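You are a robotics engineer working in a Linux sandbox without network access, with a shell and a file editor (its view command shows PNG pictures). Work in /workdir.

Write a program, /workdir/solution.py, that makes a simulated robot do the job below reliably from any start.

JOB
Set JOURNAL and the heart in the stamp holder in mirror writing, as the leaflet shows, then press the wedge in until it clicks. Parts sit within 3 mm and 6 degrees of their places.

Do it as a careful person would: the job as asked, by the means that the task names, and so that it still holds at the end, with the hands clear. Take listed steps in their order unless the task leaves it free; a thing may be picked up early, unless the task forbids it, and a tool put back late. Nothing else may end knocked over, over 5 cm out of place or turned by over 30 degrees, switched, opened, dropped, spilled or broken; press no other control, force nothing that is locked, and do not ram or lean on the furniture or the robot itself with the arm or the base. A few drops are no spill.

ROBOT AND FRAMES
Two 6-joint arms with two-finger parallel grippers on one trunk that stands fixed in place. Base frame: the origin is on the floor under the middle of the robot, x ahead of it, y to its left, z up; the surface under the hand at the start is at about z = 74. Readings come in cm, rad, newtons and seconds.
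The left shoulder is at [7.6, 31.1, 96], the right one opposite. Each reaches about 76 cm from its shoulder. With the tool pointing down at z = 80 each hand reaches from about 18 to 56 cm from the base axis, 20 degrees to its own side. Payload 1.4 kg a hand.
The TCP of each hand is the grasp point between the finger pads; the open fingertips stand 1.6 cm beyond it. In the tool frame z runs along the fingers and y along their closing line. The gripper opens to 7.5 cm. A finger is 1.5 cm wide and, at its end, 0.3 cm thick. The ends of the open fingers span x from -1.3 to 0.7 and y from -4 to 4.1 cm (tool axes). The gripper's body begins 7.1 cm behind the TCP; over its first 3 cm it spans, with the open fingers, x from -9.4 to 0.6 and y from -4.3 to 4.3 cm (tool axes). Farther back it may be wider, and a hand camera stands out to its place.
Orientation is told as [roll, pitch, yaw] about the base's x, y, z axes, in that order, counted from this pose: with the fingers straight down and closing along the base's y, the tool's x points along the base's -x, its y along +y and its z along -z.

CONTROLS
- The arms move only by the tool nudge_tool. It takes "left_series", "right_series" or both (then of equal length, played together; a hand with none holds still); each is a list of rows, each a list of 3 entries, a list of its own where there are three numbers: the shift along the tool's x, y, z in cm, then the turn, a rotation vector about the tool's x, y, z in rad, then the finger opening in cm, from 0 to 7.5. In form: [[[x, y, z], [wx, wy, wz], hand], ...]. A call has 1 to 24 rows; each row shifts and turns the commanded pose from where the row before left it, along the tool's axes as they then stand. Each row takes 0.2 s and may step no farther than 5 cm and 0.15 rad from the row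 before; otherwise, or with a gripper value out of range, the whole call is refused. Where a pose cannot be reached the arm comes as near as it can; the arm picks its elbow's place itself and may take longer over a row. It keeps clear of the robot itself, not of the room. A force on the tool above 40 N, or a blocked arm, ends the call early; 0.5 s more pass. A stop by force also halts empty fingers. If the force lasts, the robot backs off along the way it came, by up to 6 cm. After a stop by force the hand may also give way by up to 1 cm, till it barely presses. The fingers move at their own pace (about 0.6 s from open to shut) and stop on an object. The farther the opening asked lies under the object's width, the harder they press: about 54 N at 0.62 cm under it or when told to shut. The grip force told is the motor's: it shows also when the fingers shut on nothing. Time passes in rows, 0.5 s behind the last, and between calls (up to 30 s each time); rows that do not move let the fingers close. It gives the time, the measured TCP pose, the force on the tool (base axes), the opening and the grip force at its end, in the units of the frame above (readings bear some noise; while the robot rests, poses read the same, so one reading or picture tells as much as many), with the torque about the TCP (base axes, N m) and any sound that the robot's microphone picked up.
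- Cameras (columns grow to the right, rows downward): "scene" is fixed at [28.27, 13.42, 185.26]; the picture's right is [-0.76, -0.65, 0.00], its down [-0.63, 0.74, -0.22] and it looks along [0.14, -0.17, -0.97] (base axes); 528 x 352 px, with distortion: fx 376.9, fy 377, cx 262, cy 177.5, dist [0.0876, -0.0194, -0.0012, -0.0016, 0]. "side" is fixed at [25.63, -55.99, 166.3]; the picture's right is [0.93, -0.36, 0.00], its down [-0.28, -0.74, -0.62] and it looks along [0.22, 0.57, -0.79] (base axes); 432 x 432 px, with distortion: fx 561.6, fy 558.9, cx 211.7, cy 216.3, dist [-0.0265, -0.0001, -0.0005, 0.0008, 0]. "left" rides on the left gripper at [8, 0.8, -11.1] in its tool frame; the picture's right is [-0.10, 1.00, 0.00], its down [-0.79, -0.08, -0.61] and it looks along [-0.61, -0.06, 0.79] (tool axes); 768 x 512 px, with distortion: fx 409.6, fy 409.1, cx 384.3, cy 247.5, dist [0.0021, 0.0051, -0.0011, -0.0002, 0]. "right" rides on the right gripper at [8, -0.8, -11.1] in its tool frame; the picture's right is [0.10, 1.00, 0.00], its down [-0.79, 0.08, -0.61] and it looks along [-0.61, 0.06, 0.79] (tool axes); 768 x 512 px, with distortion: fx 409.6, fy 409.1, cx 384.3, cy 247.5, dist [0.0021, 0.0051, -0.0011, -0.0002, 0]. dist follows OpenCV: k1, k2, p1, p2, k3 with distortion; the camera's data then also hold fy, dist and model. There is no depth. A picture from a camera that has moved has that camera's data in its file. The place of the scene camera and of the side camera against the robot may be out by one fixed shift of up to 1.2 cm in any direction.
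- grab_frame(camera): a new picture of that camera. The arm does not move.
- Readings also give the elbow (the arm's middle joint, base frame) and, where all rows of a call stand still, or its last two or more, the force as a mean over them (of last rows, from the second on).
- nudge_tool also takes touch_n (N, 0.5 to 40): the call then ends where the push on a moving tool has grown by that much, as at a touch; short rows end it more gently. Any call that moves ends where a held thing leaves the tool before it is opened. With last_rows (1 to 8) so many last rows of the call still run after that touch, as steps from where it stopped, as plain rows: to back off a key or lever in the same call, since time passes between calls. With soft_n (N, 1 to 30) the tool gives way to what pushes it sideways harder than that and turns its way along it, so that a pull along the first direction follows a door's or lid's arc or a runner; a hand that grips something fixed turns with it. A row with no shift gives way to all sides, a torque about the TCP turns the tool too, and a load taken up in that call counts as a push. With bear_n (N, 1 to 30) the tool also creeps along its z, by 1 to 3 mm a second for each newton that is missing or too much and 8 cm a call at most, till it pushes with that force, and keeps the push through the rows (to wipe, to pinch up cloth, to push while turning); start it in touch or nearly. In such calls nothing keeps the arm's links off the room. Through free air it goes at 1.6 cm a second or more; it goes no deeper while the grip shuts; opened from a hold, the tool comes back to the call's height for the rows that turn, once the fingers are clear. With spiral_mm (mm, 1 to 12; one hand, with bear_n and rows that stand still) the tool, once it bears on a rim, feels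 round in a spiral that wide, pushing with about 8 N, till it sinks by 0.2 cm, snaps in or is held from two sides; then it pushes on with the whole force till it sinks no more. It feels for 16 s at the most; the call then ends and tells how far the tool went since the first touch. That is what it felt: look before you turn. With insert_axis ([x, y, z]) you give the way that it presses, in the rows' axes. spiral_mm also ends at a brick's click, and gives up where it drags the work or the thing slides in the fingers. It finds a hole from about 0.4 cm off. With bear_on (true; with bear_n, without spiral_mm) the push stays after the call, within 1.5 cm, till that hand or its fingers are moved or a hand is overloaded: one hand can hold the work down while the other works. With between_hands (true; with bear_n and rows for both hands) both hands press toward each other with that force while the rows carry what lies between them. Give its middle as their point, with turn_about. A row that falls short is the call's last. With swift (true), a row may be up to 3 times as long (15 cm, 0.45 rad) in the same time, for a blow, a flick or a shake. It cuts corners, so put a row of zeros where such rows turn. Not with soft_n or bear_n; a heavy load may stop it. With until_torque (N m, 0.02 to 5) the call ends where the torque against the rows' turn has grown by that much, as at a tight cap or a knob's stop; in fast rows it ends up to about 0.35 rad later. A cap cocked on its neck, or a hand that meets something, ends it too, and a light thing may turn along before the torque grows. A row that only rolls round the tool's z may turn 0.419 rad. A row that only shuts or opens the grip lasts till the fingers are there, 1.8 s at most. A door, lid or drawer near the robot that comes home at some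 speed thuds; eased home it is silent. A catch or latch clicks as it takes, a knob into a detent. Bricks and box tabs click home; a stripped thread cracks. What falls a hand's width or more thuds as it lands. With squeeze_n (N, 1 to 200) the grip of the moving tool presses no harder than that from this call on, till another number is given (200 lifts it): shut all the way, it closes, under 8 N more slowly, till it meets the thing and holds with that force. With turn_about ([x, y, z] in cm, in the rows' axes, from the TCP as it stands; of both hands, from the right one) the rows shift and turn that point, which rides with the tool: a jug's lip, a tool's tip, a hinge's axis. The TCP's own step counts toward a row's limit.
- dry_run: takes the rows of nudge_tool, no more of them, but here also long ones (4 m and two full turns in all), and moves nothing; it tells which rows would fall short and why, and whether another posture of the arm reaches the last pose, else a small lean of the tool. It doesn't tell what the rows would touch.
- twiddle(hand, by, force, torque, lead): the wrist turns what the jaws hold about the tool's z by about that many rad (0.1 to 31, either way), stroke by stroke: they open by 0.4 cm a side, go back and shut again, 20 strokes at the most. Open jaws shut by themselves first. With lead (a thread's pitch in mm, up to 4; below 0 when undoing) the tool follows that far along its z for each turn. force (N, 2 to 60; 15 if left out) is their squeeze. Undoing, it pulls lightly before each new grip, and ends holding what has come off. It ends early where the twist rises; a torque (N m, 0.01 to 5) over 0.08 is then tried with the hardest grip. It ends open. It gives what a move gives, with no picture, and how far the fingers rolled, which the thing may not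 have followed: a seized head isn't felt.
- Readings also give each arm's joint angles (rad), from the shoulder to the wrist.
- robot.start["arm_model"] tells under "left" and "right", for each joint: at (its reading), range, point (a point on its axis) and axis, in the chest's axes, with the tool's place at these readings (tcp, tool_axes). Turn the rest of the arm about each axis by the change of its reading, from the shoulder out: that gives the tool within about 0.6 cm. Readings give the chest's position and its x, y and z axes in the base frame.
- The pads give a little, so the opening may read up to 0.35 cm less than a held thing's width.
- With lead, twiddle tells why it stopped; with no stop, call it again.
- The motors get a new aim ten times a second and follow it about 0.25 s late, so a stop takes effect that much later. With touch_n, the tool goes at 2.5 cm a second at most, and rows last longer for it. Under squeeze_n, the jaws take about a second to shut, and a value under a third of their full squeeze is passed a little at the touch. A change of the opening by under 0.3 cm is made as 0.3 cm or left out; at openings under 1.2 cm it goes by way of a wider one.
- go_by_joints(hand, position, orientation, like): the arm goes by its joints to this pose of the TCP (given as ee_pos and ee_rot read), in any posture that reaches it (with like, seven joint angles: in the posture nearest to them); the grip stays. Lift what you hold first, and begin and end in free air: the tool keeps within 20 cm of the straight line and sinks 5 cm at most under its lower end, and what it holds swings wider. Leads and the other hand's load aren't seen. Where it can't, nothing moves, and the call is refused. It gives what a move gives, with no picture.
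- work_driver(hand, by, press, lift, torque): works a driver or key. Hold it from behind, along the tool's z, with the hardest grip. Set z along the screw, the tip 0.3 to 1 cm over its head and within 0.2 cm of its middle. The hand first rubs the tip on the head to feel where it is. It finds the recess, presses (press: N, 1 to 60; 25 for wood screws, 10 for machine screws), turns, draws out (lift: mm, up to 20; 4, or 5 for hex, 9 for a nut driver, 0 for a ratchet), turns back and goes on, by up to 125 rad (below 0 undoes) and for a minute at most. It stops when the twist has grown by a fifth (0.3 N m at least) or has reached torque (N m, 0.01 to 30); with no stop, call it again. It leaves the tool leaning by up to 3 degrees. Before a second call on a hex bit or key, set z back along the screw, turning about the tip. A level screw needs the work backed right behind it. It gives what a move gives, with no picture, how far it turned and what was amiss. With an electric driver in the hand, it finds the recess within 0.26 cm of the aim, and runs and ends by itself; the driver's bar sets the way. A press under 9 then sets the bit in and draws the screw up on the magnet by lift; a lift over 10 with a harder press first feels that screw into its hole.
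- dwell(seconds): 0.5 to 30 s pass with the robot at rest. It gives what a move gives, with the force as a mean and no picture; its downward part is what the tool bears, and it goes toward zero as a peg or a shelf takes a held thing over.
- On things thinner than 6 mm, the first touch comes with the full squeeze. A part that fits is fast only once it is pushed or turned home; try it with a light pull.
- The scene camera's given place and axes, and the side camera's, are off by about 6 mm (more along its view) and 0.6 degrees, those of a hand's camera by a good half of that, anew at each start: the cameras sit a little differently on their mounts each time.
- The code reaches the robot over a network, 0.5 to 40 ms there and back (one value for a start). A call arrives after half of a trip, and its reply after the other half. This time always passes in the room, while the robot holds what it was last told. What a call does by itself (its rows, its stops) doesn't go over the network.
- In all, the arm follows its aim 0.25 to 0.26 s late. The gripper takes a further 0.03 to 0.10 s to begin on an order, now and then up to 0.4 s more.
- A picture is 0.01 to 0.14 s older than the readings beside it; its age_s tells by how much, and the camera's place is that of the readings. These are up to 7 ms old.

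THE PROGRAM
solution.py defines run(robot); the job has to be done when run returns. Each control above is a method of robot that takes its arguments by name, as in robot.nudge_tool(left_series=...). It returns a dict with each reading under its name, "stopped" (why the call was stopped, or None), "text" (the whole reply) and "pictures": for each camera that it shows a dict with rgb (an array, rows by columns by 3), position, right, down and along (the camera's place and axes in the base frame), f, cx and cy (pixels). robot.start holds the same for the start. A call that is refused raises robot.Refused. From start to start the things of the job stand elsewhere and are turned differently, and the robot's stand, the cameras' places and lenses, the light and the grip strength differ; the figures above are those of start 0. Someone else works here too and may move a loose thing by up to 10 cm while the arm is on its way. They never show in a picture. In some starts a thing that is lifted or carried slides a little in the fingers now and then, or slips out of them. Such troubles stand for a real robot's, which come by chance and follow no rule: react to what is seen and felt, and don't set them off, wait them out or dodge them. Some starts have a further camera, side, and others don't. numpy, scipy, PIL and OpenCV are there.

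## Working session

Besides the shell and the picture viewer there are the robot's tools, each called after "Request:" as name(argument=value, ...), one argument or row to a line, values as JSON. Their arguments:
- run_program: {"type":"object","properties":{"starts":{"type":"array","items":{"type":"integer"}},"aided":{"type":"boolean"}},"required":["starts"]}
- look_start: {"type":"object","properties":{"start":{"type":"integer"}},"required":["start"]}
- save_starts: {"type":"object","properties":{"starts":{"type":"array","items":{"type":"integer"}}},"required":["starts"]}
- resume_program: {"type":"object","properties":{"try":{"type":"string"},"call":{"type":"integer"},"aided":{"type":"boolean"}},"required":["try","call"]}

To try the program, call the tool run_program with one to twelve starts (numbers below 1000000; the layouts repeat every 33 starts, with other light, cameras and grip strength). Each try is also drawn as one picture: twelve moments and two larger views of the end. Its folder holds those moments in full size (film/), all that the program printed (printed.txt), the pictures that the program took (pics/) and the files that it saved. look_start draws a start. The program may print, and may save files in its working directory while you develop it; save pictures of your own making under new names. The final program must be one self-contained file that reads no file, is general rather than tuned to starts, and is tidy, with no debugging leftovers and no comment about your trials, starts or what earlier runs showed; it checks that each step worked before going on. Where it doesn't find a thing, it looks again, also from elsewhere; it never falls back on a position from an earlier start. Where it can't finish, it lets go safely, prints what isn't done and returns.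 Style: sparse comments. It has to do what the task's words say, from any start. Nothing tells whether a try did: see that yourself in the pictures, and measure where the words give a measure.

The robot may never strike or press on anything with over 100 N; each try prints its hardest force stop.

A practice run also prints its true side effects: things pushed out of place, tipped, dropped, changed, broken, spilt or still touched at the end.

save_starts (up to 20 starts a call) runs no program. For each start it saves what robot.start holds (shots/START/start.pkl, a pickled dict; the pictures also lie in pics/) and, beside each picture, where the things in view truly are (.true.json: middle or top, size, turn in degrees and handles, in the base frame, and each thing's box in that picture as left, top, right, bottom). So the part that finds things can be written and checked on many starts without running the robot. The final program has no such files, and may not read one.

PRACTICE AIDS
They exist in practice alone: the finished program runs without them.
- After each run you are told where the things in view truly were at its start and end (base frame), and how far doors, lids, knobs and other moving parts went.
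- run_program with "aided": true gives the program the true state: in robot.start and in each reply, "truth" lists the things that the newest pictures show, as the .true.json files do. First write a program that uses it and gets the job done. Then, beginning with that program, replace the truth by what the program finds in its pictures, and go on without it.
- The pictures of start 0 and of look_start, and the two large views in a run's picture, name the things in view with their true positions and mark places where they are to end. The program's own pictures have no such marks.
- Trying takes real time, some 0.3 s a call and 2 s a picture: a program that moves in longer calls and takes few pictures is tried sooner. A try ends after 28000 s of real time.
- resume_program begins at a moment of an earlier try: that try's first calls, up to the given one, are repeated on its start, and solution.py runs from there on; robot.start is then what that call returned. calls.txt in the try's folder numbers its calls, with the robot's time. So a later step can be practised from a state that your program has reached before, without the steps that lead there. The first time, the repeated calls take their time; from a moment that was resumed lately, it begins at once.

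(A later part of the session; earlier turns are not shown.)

```bash
cd /workdir && wc -l src/*.py && cat src/p1.py | cut -c1-200 && cat src/p2.py
```

```text
   87 src/p1.py
  476 src/p2.py
  295 src/p3.py
  227 src/p4.py
  502 src/p5.py
 1587 total
"""Sets JOURNAL and the heart in the stamp holder and locks them with the wedge.

Units are cm, rad and N; poses are 4 x 4 matrices. The holder is first put where both
hands reach it upright. The hand cameras find every part and correct the arms' readings.
"""
import contextlib
import copy
import itertools
import re

import cv2
import numpy as np
from scipy.spatial.transform import Rotation

TABLE, TRAY, SAFE = 74.0, 74.4, 78.4
ZONE = np.array([[18.0, -52.0], [78.0, 52.0]])

# The holder's red end is at its +x. Blocks stand in it with their axes along its axes.
HALF_LENGTH, HALF_WIDTH, RIM = 8.2, 1.82, 2.1
SLOT_END, SLOT_SIDE, FLOOR = 7.0, 1.02, 1.0
DEPTH, FACE = 1.8, 2.45
WIDTHS = {'J': 1.20, 'O': 1.72, 'U': 1.59, 'R': 1.63, 'N': 1.68, 'A': 1.57, 'L': 1.45,
          'heart': 1.52, 'E': 1.48, 'S': 1.30, 'T': 1.40}
LINE = ['J', 'O', 'U', 'R', 'N', 'A', 'L', 'heart']

# The mirrored faces from above, in the order of WIDTHS, 0.08 cm a cell.
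FACES = """
.................. ........--........ .................. ..................
....-+++++-....... ....--++++++--.... .--+++-..--++++-.. .....--++++++++-..
...--+###+-....... ...-+#++-++##+-... ..-+++-..-++##+-.. ....-++++++###+--.
....-+###-........ ..-+##--.--+##+-.. ..-++-....-+##+-.. ...-+##+--+###+-..
....-+###-........ .-+##+-....-###-.. ..-++-....-+##+-.. ...-###+---+##+-..
....-+###-........ .-###+.....-+##+.. ..-++-....-+##+-.. ...-###----+##+-..
....-+###-........ .+###-.....-+##+-. ..-++-....-+##+-.. ...-+##+---+##+-..
....-+###-........ .+###-.....-+###-. ..-++-....-+##+-.. ...-+##++-++##+-..
....-+###-........ .+###-.....-+###-. ..-++-....-+##+-.. ....-+###+####+-..
.....+###-........ .+###-.....-+###-. ..-++-....-+##+-.. ....-+####+###+-..
.....+###-........ .-###+.....-+##+.. ..-++-....-+##+-.. ....-+##+++###+-..
.....-###-........ .-+##+.....-###+.. ...++--...-+##+... ...-+###+--+##+-..
.....-###-.-+-.... ..+##+-...-+##+-.. ...-++----+###-... ...-+##+---+##+-..
.....-+##+-++-.... ..-+##+---++#+-... ...-+++--++##+-... .--+##+----+##+-..
......-+##+#+-.... ...--++++++++-.... ....--+++++++-.... .-++#+----++##+-..
.......--+++-..... .....-------...... ......------...... .------..-------..

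.................. .................. .................. .....-......-.....
.-++++-...-+++++-. .......+++-....... ........-++++++-.. ..--+++----+++-...
.--##+-..-+###+-.. ......-+##+-...... ........--+###+-.. .--+###++++###+--.
..-++-...-####+... ......-####+...... .........-+###-... .-+############+-.
..-++-.--#####+... .....-+####+-..... ..........+###-... .-##############-.
..-++---+#####+... .....-####+#-..... ..........+###-... .-##############-.
..-++--+###++#+... .....+###++++-.... ..........-###-... .-+############+-.
..-+#++###+--#+... ....-+###+-++-.... ..........-###-... .-+############+-.
..-+#+###+---#+... ....-###++-+#+.... ..........-###-... ..-+##########+-..
..-+#####-..-#+... ...-+####+++#+-... ..........-###-... ...-+########+-...
...+####-...-#+... ...-+###++++##-... .-.-......+###-... ....-+######+-....
...+###+....-#+... ...+###+----+#+... .--+-.....+###-... .....-++###+-.....
...+##+-....-#+... ..-+###------++-.. .--++-...-+###-... ......-++#+-......
...+#+-.....-#+-.. .--###+--...-+#-.. .--+#+----+###+-.. .......-++-.......
...++-.....-+#++-. .-+####+-...-+#+-. .--+##++++####+-.. ........--........
...--......-----.. .--++++-....--+--. .-.-------------.. ..................

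.................. .......---........ ....-----------...
....+++++++++++-.. .....-+++++--..... ..-++++++++++++-..
...-+#++++####+-.. ....-++++++++-.... ..+#+++####+++#+..
...-++----+###-... ....-++---+##-.... ..++--++###+--++..
...-+-----+###-... ....-+----+##+.... ..++---+##+---++..
....------+##+-... .....----++##+.... ..--.--+##+-..--..
.....-+---+##+-... .....--++####+.... ......-+##+-......
.....-#+++###+-... ....--+#####+-.... ......-+##+-......
.....-##+####+-... ....-+#####+-..... ......-+##+-......
.....-++--+##+-... ...-+###++---..... ......-+##+-......
.....-----+##+-... ...-+##+---.--.... ......-+##+-......
...--....-+##+-... ...-+#+--..--+.... ......-+##+-......
..-+-....-+###-... ...-+#+--..-++-... ......-+##+-......
..-++-----+###-... ....-+++---+++-... .....--+##+-......
...+#+++++####+-.. .....-+++++++-.... .....-++##++-.....
...-------------.. ......-------..... .....---+----.....
"""

# Outline of a finger in the tool frame, y from its inner face.
FINGER = np.array([[-3.596, 0.135, -1.781], [-1.732, 0.007, 0.268], [-0.466, 0.008, 1.679],
                   [0.586, 0.013, 1.687], [0.632, 0.276, 1.699], [0.643, 0.754, -1.05],
                   [0.665, 2.345, -4.912]])
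TIP, PAD = 1.69, np.array([-0.1, 0, 1.0])
BULK = np.array([[x, side * y, z] for side in (-1, 1) for x, y, z in (
    (-9.4, 4.3, -7.1), (-9.4, 4.3, -10.1), (0.7, 6.0, -5.0), (9.7, 3.0, -9.8), (11.1, 3.0, -11.6))])
DOWN = np.diag([-1.0, 1.0, -1.0, 1.0])


class Failure(Exception):
    pass


def frame(place=(0, 0, 0), turn=(0, 0, 0)):
    T = np.eye(4)
    T[:3, :3] = cv2.Rodrigues(np.array(turn, float))[0]
    T[:3, 3] = place
    return T


def flat(x, y, z, yaw):
    return frame((x, y, z), (0, 0, yaw))


def invert(T):
    out = np.eye(4)
    out[:3, :3] = T[:3, :3].T
    out[:3, 3] = -T[:3, 3] @ T[:3, :3]
    return out


def apply(T, points):
    return np.asarray(points, float) @ T[:3, :3].T + T[:3, 3]


def rotvec(R):
    return cv2.Rodrigues(np.ascontiguousarray(R[:3, :3]))[0].ravel()


def offset(A, B):
    """Shift and turn, along the outer axes, that take B to A."""
    return np.concatenate([A[:3, 3] - B[:3, 3], rotvec(A[:3, :3] @ B[:3, :3].T)])


def displaced(T, by):
    out = frame(turn=by[3:] if len(by) > 3 else (0, 0, 0)) @ T
    out[:3, 3] = T[:3, 3] + by[:3]
    return out


def raised(T, by):
    return displaced(T, (0, 0, by))


def heading(T):
    return np.arctan2(T[1, 0], T[0, 0])


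def wrap(angle):
    return (angle + np.pi) % (2 * np.pi) - np.pi


def variances(*sigmas):
    return np.diag(np.square(sigmas))


UPPER, FORE, KINK, WRIST = 26.4, np.hypot(24.5, 6.0), np.arctan2(6.0, 24.5), 7.4
GRIPPER = np.array([4.4, 0.0, 16.63])
FLANGE = np.array([[0.0, 0, 1], [0, 1, 0], [-1, 0, 0]])
LOW = np.array([-2.4, -1.45, 0.5, -1.48, -1.48, -2.0])
HIGH = np.array([2.4, 2.0, 2.9, 1.48, 1.48, 2.0])


def forward(base, joints):
    swing, shoulder, elbow, wrist, side, roll = joints
    fore = shoulder + elbow - np.pi / 2
    pitch = fore + wrist
    out = 2 + UPPER * np.sin(shoulder) + FORE * np.cos(fore - KINK) + WRIST * np.cos(pitch)
    up = UPPER * np.cos(shoulder) - FORE * np.sin(fore - KINK) - WRIST * np.sin(pitch)
    T = (frame(turn=(0, 0, swing)) @ frame((out, 0, up), (0, pitch, 0))
         @ frame(turn=(0, 0, side)) @ frame(turn=(roll, 0, 0)))
    T[:3, :3] = T[:3, :3] @ FLANGE
    T[:3, 3] += base + T[:3, :3] @ GRIPPER
    return T


def backward(base, T):
    """Joint angles for a tool pose; beyond reach the elbow comes out straight."""
    x, y, up = T[:3, 3] - T[:3, :3] @ GRIPPER - base
    swing = np.arctan2(y, x)
    N = frame(turn=(0, 0, -swing))[:3, :3] @ T[:3, :3] @ FLANGE.T
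    pitch = np.arctan2(-N[2, 0], N[0, 0])
    out, up = np.hypot(x, y) - 2 - WRIST * np.cos(pitch), up + WRIST * np.sin(pitch)
    cosine = (out ** 2 + up ** 2 - UPPER ** 2 - FORE ** 2) / (2 * UPPER * FORE)
    bend = np.arccos(min(1.0, max(-1.0, cosine)))
    shoulder = np.arctan2(out, up) - np.arctan2(FORE * np.sin(bend), UPPER + FORE * np.cos(bend))
    elbow = bend + KINK
    return np.array([swing, shoulder, elbow, pitch - shoulder - elbow + np.pi / 2,
                     np.arcsin(min(1.0, max(-1.0, N[1, 0]))), np.arctan2(-N[1, 2], N[1, 1])])


def ring(x, y, z):
    corners = [(-x, -y, z), (x, -y, z), (x, y, z), (-x, y, z)]
    return [(corners[k - 1], corners[k]) for k in range(4)]


def posts(x, y, low, high):
    return [((i * x, j * y, low), (i * x, j * y, high)) for i in (-1, 1) for j in (-1, 1)]


class Thing:
    """A part with its visible edges and solid boxes, the origin under its middle."""

    def __init__(self, name, size, edges, boxes, spots=None, shades=None):
        self.name, self.size = name, np.array(size)
        self.spots, self.shades = spots, shades
        self.edges, self.boxes = np.array(edges, float), np.array(boxes, float)
        self.corners = np.unique(self.edges.reshape(-1, 3), axis=0)
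        self.pose = None
        self.seat = None
        self.seen = -1

    def middle(self, pose=None):
        return apply(self.pose if pose is None else pose, (0, 0, self.size[2] / 2))

    def gap(self, points):
        local = apply(invert(self.pose), points)[:, None]
        return np.maximum(self.boxes[:, 0] - local, local - self.boxes[:, 1]).max(2).min(initial=99)


def read_faces():
    banks = [[row.split() for row in bank.split('\n')] for bank in FACES.strip().split('\n\n')]
    return [np.float32([['#+-.'.index(c) for c in row[k]] for row in bank])
            for bank in banks for k in range(len(bank[0]))]


def make_things():
    L, W, e, s = HALF_LENGTH, HALF_WIDTH, SLOT_END, SLOT_SIDE
    things = [Thing('holder', (2 * L, 2 * W, RIM),
                    ring(L, W, 0) + ring(L, W, RIM) + posts(L, W, 0, RIM) + ring(e, s, RIM)
                    + ring(e, s, FLOOR) + posts(e, s, FLOOR, RIM),
                    [[(-L, -W, 0), (L, W, FLOOR)], [(-L, -W, 0), (L, -s, RIM)],
                     [(-L, s, 0), (L, W, RIM)], [(-L, -W, 0), (-e, W, RIM)],
                     [(e, -W, 0), (L, W, RIM)]])]
    y = DEPTH / 2 - 0.016
    spots = np.array([[0.08 * (column - 8.5), 0.08 * (7.5 - row), FACE]
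                      for row in range(16) for column in range(18)])
    for (name, width), face in zip(WIDTHS.items(), read_faces()):
        x = width / 2 - 0.017
        on = np.abs(spots[:, 0]) < x - 0.08
        things.append(Thing(name, (width, DEPTH, 2.5),
                            ring(x, y, 0) + posts(x, y, 0, 2.25) + ring(x - 0.02, y - 0.02, 2.37),
                            [[(-x, -y, 0), (x, y, 2.25)]], spots[on], face.ravel()[on]))
    x, y, foot, knee, top = 0.675, 0.872, 0.37, 0.66, 2.17
    slopes = [((i * foot, j * y, 0), (i * x, j * y, knee)) for i in (-1, 1) for j in (-1, 1)]
    spots = np.array([[i / 15, j / 6, top] for i in range(-15, 16) for j in range(-7, 8)])
    things.append(Thing('wedge', (1.4, DEPTH, 2.2),
                        ring(x, y, top) + posts(x, y, knee, top) + ring(x, y, knee)[::2]
                        + ring(foot, y, 0) + slopes,
                        [[(-x, -y, knee), (x, y, top)], [(-foot, -y, 0), (foot, y, top)]],
                        spots, np.float32((np.abs(spots[:, :2]) > (x, y)).any(1))))
    return {thing.name: thing for thing in things}


def blur(image, sigma):
    return cv2.GaussianBlur(image.astype(np.float32), (0, 0), sigma)


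def blobs(mask, scale):
    """Middle and area of each patch in a plan of the table."""
    _, _, stats, middles = cv2.connectedComponentsWithStats(mask.astype(np.uint8))
    return [(ZONE[0] + middle / scale, area / scale ** 2)
            for middle, area in zip(middles[1:], stats[1:, cv2.CC_STAT_AREA])]


def read_plan(plan, scale, points):
    cells = np.round((points[..., :2] - ZONE[0]) * scale).astype(int)
    inside = ((cells >= 0) & (cells < plan.shape[::-1])).all(-1)
    cells = cells * inside[..., None]
    return plan[cells[..., 1], cells[..., 0]] * inside


class Picture:
    """An undistorted picture; its colours are told against the table's blue."""

    def __init__(self, data, tint=None):
        self.K = np.array([[data['f'], 0, data['cx']], [0, data.get('fy', data['f']), data['cy']],
                           [0, 0, 1]])
        rgb = np.asarray(data['rgb'], np.float32)
        maps = cv2.initUndistortRectifyMap(self.K, np.array(data.get('dist', [0] * 5), float), None,
                                           self.K, rgb.shape[1::-1], cv2.CV_32FC1)
        rgb = cv2.remap(rgb, *maps, cv2.INTER_CUBIC, borderMode=cv2.BORDER_REPLICATE)
        self.rgb = blur(np.maximum(rgb, 0), 0.7)
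        self.pose = frame(data['position'])
        axes = np.array([data['right'], data['down'], data['along']]).T
        self.pose[:3, :3] = Rotation.from_matrix(axes).as_matrix()
        self.covered = np.zeros(rgb.shape[:2], bool)

        logs = np.log(blur(self.rgb, 0.7) + 4)
        cool = logs[..., 2] - logs[..., 0]
        lit = logs[..., 1] > np.percentile(logs[..., 1], 90) - 0.8
        self.tint = np.percentile(cool[lit], 90) if tint is None else tint
        table = lit & (cool > min(self.tint, np.percentile(cool[lit], 99)) - 0.06)
        logs -= np.median(logs[table], axis=0)
        self.light = logs[..., 1]
        red, blue = logs[..., 0] - self.light, logs[..., 2] - self.light
        self.warmth = red - blue
        self.blue = (self.warmth < 0.19) & (self.light > -1.0)
        self.warm = self.warmth > 0.6
        self.pink = (red > 0.4) & (red < 0.78) & (red + blue > 0.13) & (self.light > -0.8)
        self.red = red > 0.85

    def project(self, points):
        local = apply(invert(self.pose), points) @ self.K.T
        return local[..., :2] / np.maximum(local[..., 2:], 0.5)

    def cover(self, points, margin=4):
        mask = np.zeros(self.covered.shape, np.uint8)
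        cv2.fillConvexPoly(mask, cv2.convexHull(self.project(points).round().astype(np.int32)), 1)
        self.covered |= cv2.dilate(mask, np.ones((2 * margin + 1,) * 2, np.uint8)) > 0

    def shows(self, points):
        uv = self.project(points)
        shown = ((uv > 4) & (uv < np.array(self.covered.shape[::-1]) - 5)).all(1)
        shown[shown] = ~self.covered[uv[shown, 1].astype(int), uv[shown, 0].astype(int)]
        return shown

    def plan(self, image, height, scale):
        """The image laid onto a level plane over the table, with scale cells a cm."""
        cell = np.array([[1 / scale, 0, ZONE[0, 0]], [0, 1 / scale, ZONE[0, 1]],
                         [0, 0, height], [0, 0, 1]])
        warp = self.K @ (invert(self.pose) @ cell)[:3]
        size = ((ZONE[1] - ZONE[0]) * scale).astype(int)
        plan = cv2.warpPerspective(np.asarray(image, np.float32), warp, tuple(map(int, size)),
                                   flags=cv2.INTER_LINEAR | cv2.WARP_INVERSE_MAP)
        ahead = warp[2, 0] * np.arange(size[0]) + warp[2, 1] * np.arange(size[1])[:, None]
        return plan * (ahead + warp[2, 2] > 3)

    def share(self, mask, points):
        points = points[self.shows(points)]
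        uv = self.project(points).astype(int)
        return mask[uv[:, 1], uv[:, 0]].mean() if len(points) else 0.0

    def likeness(self, thing, pose):
        """How well the thing's top at this pose agrees with the picture."""
        points = apply(pose, thing.spots)
        shown = self.shows(points)
        if shown.mean() < 0.4 or thing.shades[shown].std() < 0.1:
            return 0.0
        at = np.float32(self.project(points[shown]))[None]
        seen = cv2.remap(self.light, at, None, cv2.INTER_LINEAR)[0]
        return float(np.nan_to_num(np.corrcoef(seen, thing.shades[shown])[0, 1]))

    def probe(self, image, points, along, reach):
        """The strongest edge across each model point: normal, distance in px, strength.

        In a one-channel image only steps up along the normal count.
        """
        uv = self.project(points)
        tangent = self.project(points + 1e-3 * along) - uv
        tangent /= np.linalg.norm(tangent, axis=1, keepdims=True) + 1e-12
        normal = tangent[:, ::-1] * (1, -1)
        steps = np.arange(-reach - 1, reach + 1.01, 0.5)
        profile = 0
        for beside in (-1, 0, 1):
            at = (uv + beside * tangent)[:, None] + normal[:, None] * steps[:, None]
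            profile = profile + cv2.remap(image, at.astype(np.float32), None, cv2.INTER_LINEAR,
                                          borderMode=cv2.BORDER_REPLICATE) / 3
        slope = profile[:, 2:] - profile[:, :-2]
        slope = np.linalg.norm(slope, axis=2) if image.ndim == 3 else np.maximum(slope, 0)
        peak = np.clip(slope.argmax(1), 1, slope.shape[1] - 2)
        a, b, c = (slope[np.arange(len(uv)), peak + k] for k in (-1, 0, 1))
        between = np.clip(0.5 * (a - c) / np.minimum(a - 2 * b + c, -1e-6), -1, 1)
        strength = np.clip((b - 2.5) / 12, 0, 1) * (b >= a) * (b >= c)
        apart = uv[None] - uv[:, None]
        across = np.abs((apart * normal[:, None]).sum(2))
        crowded = ((across > 0.4) & (across < 2.5) & (np.abs(tangent @ tangent.T) > 0.9)
                   & (np.abs((apart * tangent[:, None]).sum(2)) < 6)).any(1)
        return normal, steps[peak + 1] + between / 2, strength * np.where(crowded, 0.2, 1)


def sample(edges, spacing):
    counts = np.maximum(1, np.linalg.norm(edges[:, 1] - edges[:, 0], axis=1) // spacing).astype(int)
    parts = np.concatenate([(np.arange(n) + 1) / (n + 1) for n in counts])
    edges = np.repeat(edges, counts, axis=0)
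    along = edges[:, 1] - edges[:, 0]
    return edges[:, 0] + parts[:, None] * along, along


def hidden(points, eye, thing, pose, slack):
    points, eye = apply(invert(pose), points), apply(invert(pose), eye)
    rays = eye - points
    rays = np.where(np.abs(rays) < 1e-9, 1e-9, rays)[:, None]
    a = (thing.boxes[:, 0] - slack - points[:, None]) / rays
    b = (thing.boxes[:, 1] + slack - points[:, None]) / rays
    enter, leave = np.minimum(a, b).max(2), np.maximum(a, b).min(2)
    return ((enter < leave) & (leave > 0) & (enter < 1)).any(1)


class Fit:
    """A pose that is pulled, step by step, onto the edges in a picture."""

    def __init__(self, picture, pose, doubt):
        self.picture, self.guess, self.pose = picture, pose, pose
        self.prior = np.linalg.inv(doubt)
        self.quality, self.count, self.blind = 0.0, 0, np.zeros(3)
        self.information, self.pull = np.zeros((6, 6)), np.zeros(6)

    def step(self, image, points, along, reach):
        self.quality, self.count = 0.0, len(points)
        self.along, self.agree = along, np.zeros(len(points), bool)
        if self.count < 6:
            return
        picture = self.picture
        normal, distance, strength = picture.probe(image, points, along, reach)
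        local = apply(invert(picture.pose), points)
        slope = normal * picture.K[0, 0] / local[:, 2:]
        slope = np.c_[slope, -(slope * local[:, :2]).sum(1) / local[:, 2]] @ picture.pose[:3, :3].T
        J = np.c_[slope, np.cross(points - self.pose[:3, 3], slope)]
        strayed, move = offset(self.pose, self.guess), np.zeros(6)
        for sigma in np.maximum(0.35, reach * np.array([0.6, 0.4, 0.25, 0.17, 0.17])):
            weight = strength / (sigma ** 2 + (distance - J @ move) ** 2)
            self.information = J.T @ (J * weight[:, None])
            move = np.linalg.solve(self.information + self.prior,
                                   J.T @ (weight * distance) - self.prior @ strayed)
        left = distance - J @ move
        self.pull = J.T @ (weight * left)
        self.pose = displaced(self.pose, move)
        self.agree = (np.abs(left) < 0.9) & (strength > 0.15)
        self.quality = self.agree.mean()

    def visible(self, points, others):
        shown = self.picture.shows(points)
        for other, pose in others:
            shown &= ~hidden(points, self.picture.pose[:3, 3], other, pose, 0.08)
        return shown

    def silhouette(self, thing):
        corners = apply(self.pose, thing.corners)
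        hull = cv2.convexHull(self.picture.project(corners).astype(np.float32),
                              returnPoints=False).ravel()
        edges = np.stack([corners[hull], corners[np.roll(hull, -1)]], axis=1)
        return sample(edges, 0.2 + thing.size[0] / 60)

    def contrast(self, thing, outside, shifts):
        """How much brighter the image is beyond the silhouette than within, for each shift."""
        picture = self.picture
        points, along = self.silhouette(thing)
        out = np.cross(along, points - picture.pose[:3, 3])
        out *= 0.22 / np.linalg.norm(out, axis=1, keepdims=True)
        places = points + np.array(shifts)[:, None]
        beyond, within = (cv2.remap(np.where(picture.covered, np.nan, outside),
                                    np.float32(picture.project(places + side * out)), None,
                                    cv2.INTER_NEAREST, borderValue=np.nan) for side in (1, -1))
        return np.nansum(beyond - within, axis=1) / (np.isfinite(beyond - within).sum(1) + 20)

    def outline(self, thing, outside, reaches, others=()):
        """Fits the silhouette; the image 'outside' is brighter beyond the thing."""
        for reach in reaches:
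            points, along = self.silhouette(thing)
            shown = self.visible(points, others)
            self.step(outside, points[shown], along[shown], reach)
        return self

    def edges(self, thing, reaches, others=()):
        eye = self.picture.pose[:3, 3]
        for reach in reaches:
            points, along = sample(apply(self.pose, thing.edges), 0.2 + thing.size[0] / 130)
            shown = self.visible(points, others) & ~hidden(points, eye, thing, self.pose, -0.02)
            self.step(self.picture.rgb, points[shown], along[shown], reach)
        return self

    def moved(self, pose):
        fit = copy.copy(self)
        fit.pose = pose
        return fit

    def resting(self):
        """The fitted pose with the guess's height and tilt."""
        return displaced(self.guess, offset(self.pose, self.guess) * (1, 1, 0, 0, 0, 1))

    def strain(self):
        """How far the fit has left the guess's height and tilt, in variances."""
        strayed = offset(self.pose, self.guess)
        return strayed[2:5] @ np.linalg.solve(np.linalg.inv(self.prior)[2:5, 2:5], strayed[2:5])

    def measurement(self, thing):
        """The pose that the picture alone gives, with its covariance."""
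        cover = np.linalg.inv(self.information + np.diag([0.3, 0.3, 0.3, 30, 30, 30]))
        ray = self.pose[:3, 3] - self.picture.pose[:3, 3]
        depth, tilt, yaw = {'holder': (0.005, 0.004, 0.002), 'wedge': (0.04, 0.06, 0.02)}.get(
            thing.name, (0.015, 0.03, 0.01))
        floor = variances(0.015, 0.015, 0.015, tilt, tilt, yaw)
        floor[:3, :3] += np.outer(ray, ray) * depth ** 2 + np.outer(self.blind, self.blind)
        return displaced(self.pose, cover @ self.pull), cover + floor


class Reader:
    """Finds and names the blocks by the marks on their faces."""
    SCALE, HALF, TURNS = 14, 14, 36

    def __init__(self):
        y, x = np.mgrid[-self.HALF:self.HALF + 1, -self.HALF:self.HALF + 1] / self.SCALE
        marks, masks = [], []
        for face, width in zip(read_faces(), WIDTHS.values()):
            for yaw in np.arange(self.TURNS) * 2 * np.pi / self.TURNS:
                u, v = x * np.cos(yaw) + y * np.sin(yaw), y * np.cos(yaw) - x * np.sin(yaw)
                mark = cv2.remap(face, np.float32(8.5 + u / 0.08), np.float32(7.5 - v / 0.08),
                                 cv2.INTER_LINEAR, borderValue=3)
                mask = (np.abs(u) < width / 2 - 0.1) & (np.abs(v) < DEPTH / 2 - 0.12)
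                mark = (mark - mark[mask].mean()) * mask
                marks.append(mark.ravel() / np.linalg.norm(mark))
                masks.append(mask.ravel())
        self.marks, self.masks = np.float32(marks).T, np.float32(masks).T

    def read(self, picture, height):
        """Name, place, yaw and likeness of each face near that height."""
        scale, half = self.SCALE, self.HALF
        pink = blur(picture.plan(picture.pink & ~picture.covered, height, scale), 0.55 * scale)
        top = cv2.dilate(pink, np.ones((scale + 1,) * 2, np.uint8))
        rows, columns = np.nonzero(((pink > 0.14) & (pink > 0.72 * top))[half:-half, half:-half])
        places = ZONE[0] + (np.c_[columns, rows] + half) / scale
        rays = np.c_[places, np.full(len(places), height)] - picture.pose[:3, 3]
        ranges = np.linalg.norm(rays, axis=1)
        disc = cv2.getStructuringElement(cv2.MORPH_ELLIPSE, (2 * scale + 3,) * 2)
        whole = cv2.erode(np.uint8(picture.plan(~picture.covered, height, scale) > 0.5), disc)
        sharp = picture.K[0, 0] * -rays[:, 2] / ranges ** 2 > 5.5
        usable = np.flatnonzero(sharp & picture.shows(rays + picture.pose[:3, 3]))
        usable = usable[np.argsort(ranges[usable])[:9000]]
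        rows, columns, places = rows[usable], columns[usable], places[usable]
        if not len(places):
            return []
        patches = np.lib.stride_tricks.sliding_window_view(
            np.float32(picture.plan(picture.rgb[..., 0], height, scale)), (2 * half + 1,) * 2)
        patches = patches[rows, columns].reshape(len(rows), -1)
        patches -= patches.mean(1, keepdims=True)
        area = self.masks.sum(0)
        spread = patches ** 2 @ self.masks - (patches @ self.masks) ** 2 / area
        likeness = patches @ self.marks / np.sqrt(np.maximum(spread, 0) + 20 * area)
        likeness *= (area / area.max()) ** 0.15
        likeness = likeness.reshape(len(rows), len(WIDTHS), self.TURNS)
        found = []
        while likeness.max() > 0.79:
            at, k, turn = np.unravel_index(likeness.argmax(), likeness.shape)
            if whole[rows[at] + half, columns[at] + half]:
                found.append((list(WIDTHS)[k], places[at], turn * 2 * np.pi / self.TURNS,
                              likeness[at, k, turn]))
                likeness[:, k] = 0
            likeness[np.linalg.norm(places - places[at], axis=1) < 1.1] = 0
        return found


def spot_holder(picture):
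    """Poses at which a brown bar with a red end lies on the blue table."""
    scale, height = 4, TABLE + 1.7
    clear = ~picture.covered
    shown, warm, blue = (picture.plan(mask, height, scale)
                         for mask in (clear, picture.warm & clear, picture.blue & clear))
    along = np.linspace(-15, 0, 31)
    body = np.array([[x, y, 0] for x in along for y in (-1.3, 0, 1.3)])
    around = np.array([[x, y, 0] for x in along for y in (-3.6, 3.6)])
    found = []
    for end, area in blobs(picture.plan(picture.red & clear, TABLE + RIM, scale) > 0.5, scale):
        if 0.6 < area < 14:
            poses = [flat(*end, TABLE, yaw) for yaw in np.arange(0, 2 * np.pi, 0.04)]
            inner, outer = (np.array([apply(T, points) for T in poses]) for points in (body, around))
            brown = read_plan(warm, scale, inner).sum(1) / (read_plan(shown, scale, inner).sum(1) + 12)
            free = read_plan(blue, scale, outer).sum(1) / (read_plan(shown, scale, outer).sum(1) + 4)
            best = np.argmax(brown + 0.3 * free)
            if brown[best] > 0.6 and free[best] > 0.3:
                found.append(poses[best] @ frame((-(HALF_LENGTH + SLOT_END) / 2, 0, 0)))
    return found


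def spot_wedge(picture):
    """Places of small grey patches that are darker than what lies around them."""
    scale, height = 6, TRAY + 1.2
    shade = picture.plan(np.where(picture.covered, 0, picture.light + 3), height, scale)
    around = cv2.morphologyEx(np.float32(shade), cv2.MORPH_CLOSE, np.ones((5 * scale + 1,) * 2))
    grey = picture.plan((picture.warmth < 0.55) & ~picture.covered, height, scale) > 0.5
    dark = np.uint8(grey & (shade < 2.5) & (around - shade > 0.4))
    dark = cv2.morphologyEx(dark, cv2.MORPH_OPEN, cv2.getStructuringElement(cv2.MORPH_ELLIPSE, (7, 7)))
    return [place for place, area in blobs(dark, scale) if 2.0 < area < 18]
```

```bash
cd /workdir && cat src/p3.py
```

```text
class Arm:
    """One arm. 'Read' poses are the motors'; true poses have the estimated errors added."""
    DOUBT = np.array([0.02, 0.02, 0.025, 0.04, 0.04, 0.04, 1.0, 1.0, 1.0])
    WOBBLE = np.array([0.05, 0.05, 0.05, 0.003, 0.003, 0.003])
    PLAY = np.array([5.0, 8.5, 5.0, 5.0, 4.0, 3.8]) / 1000
    BACKLASH = 0.0025
    STIFFNESS = np.array([80, 80, 80, 10, 10, 10]) * 100.0

    def __init__(self, robot, side):
        self.robot, self.side = robot, side
        self.sign = 1 if side == 'left' else -1
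        self.base = np.array([6.0, 30.0 * self.sign, 96.0])
        self.errors, self.play = np.zeros(15), self.PLAY
        self.held = self.grip = self.release = None
        self.parked = self.calibrated = self.carries = self.clicked = False
        self.swing = 0.0
        self.note(robot.start)
        self.command, self.order = self.read, min(7.5, self.opening)
        picture = Picture(robot.start['pictures'][side])
        self.tint, self.mount = picture.tint, invert(self.read) @ picture.pose
        self.calibrate(picture)

    def note(self, reply):
        self.reply, sign = reply, self.sign
        swing, shoulder, _, elbow, wrist, side, roll = reply[self.side + '_joint angles']
        self.read = forward(self.base, [-sign * swing, shoulder, elbow, wrist,
                                        sign * (side - np.pi / 2), -sign * roll])
        self.read[:3, 3] += 0.75 * (reply[self.side + '_ee_pos'] - self.read[:3, 3])
        self.joints = backward(self.base, self.read)
        self.swing += np.clip(0, *(self.joints[0] - self.swing + np.array([-1, 1]) * self.BACKLASH))
        self.joints[0] = self.swing
        self.opening = reply[self.side + '_opening']
        self.clicked |= bool(re.search('heard:.*(snap|click)', reply['text']))
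        if 'heard' in reply['text']: dbg('HEARD', re.findall('heard.*', reply['text']))  #D

    def calibrate(self, picture):
        """Finds how the camera sits from the outlines of the fingers."""
        edges = []
        for side in (-1, 1):
            line = (FINGER + (0, self.opening / 2, 0)) * (1, side, 1)
            edges += [(a, b)[::side] for a, b in zip(line, line[1:])]
        edges = apply(invert(self.mount), edges)
        picture.pose = np.eye(4)
        fit = Fit(picture, np.eye(4), variances(0.4, 0.4, 0.4, 0.004, 0.004, 0.004))
        bright = picture.rgb.sum(2) / np.float32(1.7)
        for reach in (22, 14, 8, 4, 3, 2, 2):
            fit.step(bright, *sample(apply(fit.pose, edges), 0.25), reach)
        self.calibrated = fit.quality > 0.7
        if self.calibrated:
            self.mount = self.mount @ invert(fit.pose)

    def pose(self, errors=None):
        errors = self.errors if errors is None else errors
        T = forward(self.base + errors[6:9], self.joints + errors[:6])
        return T @ frame(errors[9:12], errors[12:])

    def solve(self, T):
        T = T @ invert(frame(self.errors[9:12], self.errors[12:]))
        return backward(self.base + self.errors[6:9], T) - self.errors[:6]

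    def leeway(self, T):
        """How far the joints stay from their limits at this true pose."""
        joints = self.solve(T)
        return min((joints - LOW).min(), (HIGH - joints).min())

    def lowest(self, T):
        points = [BULK] + [(FINGER + (0, self.opening / 2, 0)) * (1, side, 1) for side in (-1, 1)]
        if self.held:
            points.append(apply(invert(self.grip), self.held.corners))
        return apply(T, np.vstack(points))[:, 2].min()

    def picture(self):
        data = self.robot.grab_frame(camera=self.side)['pictures'][self.side]
        picture = Picture(data, self.tint)
        if not self.calibrated and not self.held:
            self.calibrate(picture)
        self.mask(picture)
        return picture

    def mask(self, picture):
        picture.pose = self.mount
        heel = [[0.65, 0, -1.05], [-3, 0.1, -1.05]]
        root = [[x, y, -6] for x in (0.65, -6) for y in (0.1, 2.5)]
        for part in (np.r_[FINGER[1:6], heel], np.r_[FINGER[[0, 5, 6]], heel, root]):
            for side in (-1, 1):
                picture.cover((part + (0, self.opening / 2, 0)) * (1, side, 1), 3)
        picture.cover(np.array([[0.7, y, z] for y in (-7, 7) for z in (-5.7, -9)]))
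        picture.pose = self.pose() @ self.mount

    def send(self, path, **options):
        """Runs through read poses; tells whether the arm got to the end."""
        self.parked = False
        rows = []
        for goal in path:
            start, way = self.command, offset(goal, self.command)
            count = int(max(np.linalg.norm(way[:3]) / 4.5, np.linalg.norm(way[3:]) / 0.14)) + 1
            for k in range(1, count + 1):
                target = displaced(start, way * k / count)
                row = invert(self.command) @ target
                rows.append([row[:3, 3].tolist(), rotvec(row).tolist(), float(self.order)])
                self.command = self.command @ frame(*rows[-1][:2])
        for first in range(0, len(rows), 24):
            self.note(self.robot.nudge_tool(**{self.side + '_series': rows[first:first + 24]},
                                            **options))
            if self.reply['stopped'] or 'out of reach' in self.reply['text']:
                dbg('STOP', self.reply['stopped'], self.reply['text'][:300])
                self.command = self.read
                return False
        return True

    def follow(self, poses, free=True, **options):
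        """Runs through true poses, each joint told ahead by what its friction holds it back."""
        joints = [self.joints] + [np.clip(self.solve(T), LOW - 0.03, HIGH + 0.03) for T in poses]
        ways = [np.clip((joints[k] - joints[max(0, k - 4)]) / 0.002, -1, 1) for k in range(len(joints))]
        path = [forward(self.base, q + self.play * way) for q, way in zip(joints[1:], ways[1:])]
        self.swing = next((q[0] for q in joints[::-1] if abs(q[0] - joints[-1][0]) > 0.008), self.swing)
        if not self.send(path, **options):
            return False
        if free:
            short = joints[-1] - self.joints
            small = np.clip(short, -0.005, 0.005)
            self.command = forward(self.base, backward(self.base, self.command) - 0.9 * short + 0.55 * small)
            self.play = np.clip(self.play + 0.08 * ways[-1] * small, 0.3 * self.PLAY, 2.5 * self.PLAY)
        return True

    def line(self, T, pace=1.0, free=True, **options):
        """Goes straight to a true pose, by about pace cm a row and slower at the end."""
        start = self.pose()
        way = offset(T, start)
        count = int(np.linalg.norm(way[:3]) / pace) + 1
        parts = list((np.arange(count) + 1) / count)
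        if count > 1:
            parts.insert(-1, 1 - 0.3 / count)
        return self.follow([displaced(start, way * part) for part in parts], free, **options)

    def settle(self, T, within, tries=4):
        """Corrects until the tool is that near T, along the tool's axes."""
        for left in range(tries, -1, -1):
            if (np.abs((invert(T) @ self.pose())[:3, 3]) < within).all():
                return True
            if not left or not self.line(T):
                return False

    def bear(self, T, forces):
        """Presses straight down with the fingertips at a true pose, with each force in turn."""
        joints = self.solve(T)
        heights = [apply(forward(self.base, joints + 1e-3 * e), (0, 0, TIP))[2] for e in np.eye(7, 6)]
        levers = (np.array(heights[:6]) - heights[6]) / 1e-3
        return self.send([forward(self.base, joints - force * levers / self.STIFFNESS) for force in forces])

    def lifted(self, T):
        T = raised(T, max(0.0, SAFE - self.lowest(T)))
        inward = np.append(self.base[:2] - T[:2, 3], 0)
        for _ in range(30):
            if self.solve(T)[2] > LOW[2]:
                break
            T = displaced(T, 0.4 * inward / np.linalg.norm(inward))
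        return T

    def travel(self, T):
        """Goes to a true pose over everything that stands on the table."""
        for _ in range(3):
            start, over = self.lifted(self.pose()), self.lifted(T)
            path = []
            if start[2, 3] - self.pose()[2, 3] > 0.5:
                way = offset(start, self.pose())
                path = [displaced(self.pose(), way * k) for k in (0.3, 0.65, 1, 1)]
            a, b = self.solve(start), self.solve(over)
            way = offset(over, start)
            count = int(max(np.linalg.norm(way[:3]) / 3, np.abs(b - a).max() / 0.1)) + 2
            for k in range(1, count + 1):
                joints = a + (b - a) * k / count + self.errors[:6]
                path.append(self.lifted(forward(self.base + self.errors[6:9], joints)))
            way = offset(T, over)
            path += [displaced(over, way * k) for k in (0, 0.4, 0.75, 1) if way[2] < -0.3 or k == 1]
            held = self.held
            if self.follow(path) and np.abs(offset(T, self.pose())[:3]).max() < 1.5:
                return True
            if held and not self.holds():
                return False
        return False

    def fingers(self, opening):
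        self.order = opening
        self.send([self.command])
        for _ in range(3):
            if opening == 0 or abs(self.opening - opening) < 0.35:
                break
            self.send([self.command])

    def holds(self):
        return self.order == 0 and self.opening > 0.5

    def park(self):
        if not self.parked:
            self.parked = self.travel(frame((24, 48 * self.sign, 92)) @ DOWN)


class Belief:
    """Kalman filter over the errors of both arms and the poses of the resting things."""
    LOOSE = variances(20, 20, 0.03, 0.003, 0.003, 1.0)

    def __init__(self, arms, things):
        self.arms, self.things = arms, things
        self.slot = {arm: np.arange(15) + 15 * k for k, arm in enumerate(arms)}
        self.slot.update({thing: np.arange(6) + 30 + 6 * k for k, thing in enumerate(things)})
        self.cover = np.eye(30 + 6 * len(things))
        for arm in arms:
            self.reset(self.slot[arm], variances(*arm.DOUBT, *arm.WOBBLE))

    def reset(self, slot, cover):
        self.cover[slot] = self.cover[:, slot] = 0
        self.cover[np.ix_(slot, slot)] = cover

    def loosen(self, thing, pose):
        thing.pose = pose
        self.reset(self.slot[thing], self.LOOSE)

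    def nudge(self, thing):
        """Allows for a thing having been pushed a little."""
        slot = self.slot[thing]
        self.cover[slot, slot] += np.square([0.4, 0.4, 0, 0, 0, 0.04])

    def age(self, arm):
        slot = self.slot[arm]
        arm.errors[9:] = 0
        self.reset(slot[9:], variances(*arm.WOBBLE))
        self.cover[slot[:9], slot[:9]] += (0.012 * arm.DOUBT) ** 2

    @staticmethod
    def slopes(arm, errors):
        """How the tool shifts (at the base's origin) and turns with each error."""
        back = invert(arm.pose(errors))
        return np.array([offset(arm.pose(errors + 1e-3 * e) @ back, np.eye(4)) / 1e-3
                         for e in np.eye(15)]).T

    @staticmethod
    def at(slopes, place):
        return np.vstack([slopes[:3] + np.cross(slopes[3:].T, place).T, slopes[3:]])

    def doubt(self, arm, slopes, place):
        """Covariance of a resting thing's pose as this arm's camera would see it."""
        A = self.at(slopes, place)
        return (A @ self.cover[np.ix_(self.slot[arm], self.slot[arm])] @ A.T
                + variances(1, 1, 0.05, 0.005, 0.005, 0.2))

    def vagueness(self, thing, arm):
        """How ill the thing's place on the table is known from this arm's tool, in cm."""
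        H = np.zeros((6, len(self.cover)))
        H[:, self.slot[arm]] = self.at(self.slopes(arm, arm.errors), thing.pose[:3, 3])
        H[:, self.slot[thing]] = -np.eye(6)
        return np.sqrt(np.trace((H @ self.cover @ H.T)[:2, :2]))

    def update(self, arm, sightings):
        """Takes (thing, pose in the tool frame, covariance, pose if it has been moved)."""
        def terms(thing, seen, slopes, change):
            T = arm.pose(arm.errors + change[self.slot[arm]]) @ seen
            H = np.zeros((6, len(change)))
            H[:, self.slot[arm]] = self.at(slopes, T[:3, 3])
            H[:, self.slot[thing]] = -np.eye(6)
            return offset(T, displaced(thing.pose, change[self.slot[thing]])), H

        def surprise(thing, seen, noise):
            gap, H = terms(thing, seen, slopes, change)
            return gap @ np.linalg.solve(H @ self.cover @ H.T + noise, gap)

        change = np.zeros(len(self.cover))
        slopes = self.slopes(arm, arm.errors)
        taken = []
        for thing, seen, noise, resting in sightings:
            if (thing.pose is None or abs(thing.pose[2, 3] - resting[2, 3]) > 0.25
                    or surprise(thing, seen, noise) > 25):
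                self.loosen(thing, resting)
            if surprise(thing, seen, noise) < 40:
                taken.append((thing, seen, noise))
        if not taken:
            return
        noise = np.zeros((6 * len(taken),) * 2)
        for k, sighting in enumerate(taken):
            noise[6 * k:6 * k + 6, 6 * k:6 * k + 6] = sighting[2]
        for _ in range(3):
            slopes = self.slopes(arm, arm.errors + change[self.slot[arm]])
            gaps, H = map(np.concatenate, zip(*[terms(thing, seen, slopes, change)
                                                for thing, seen, _ in taken]))
            gain = np.linalg.solve(H @ self.cover @ H.T + noise, H @ self.cover).T
            change = gain @ (H @ change - gaps)
        keep = np.eye(len(change)) - gain @ H
        self.cover = keep @ self.cover @ keep.T + gain @ noise @ gain.T
        for each in self.arms:
            each.errors = each.errors + change[self.slot[each]]
        for thing in self.things:
            if thing.pose is not None:
                thing.pose = displaced(thing.pose, change[self.slot[thing]])
```

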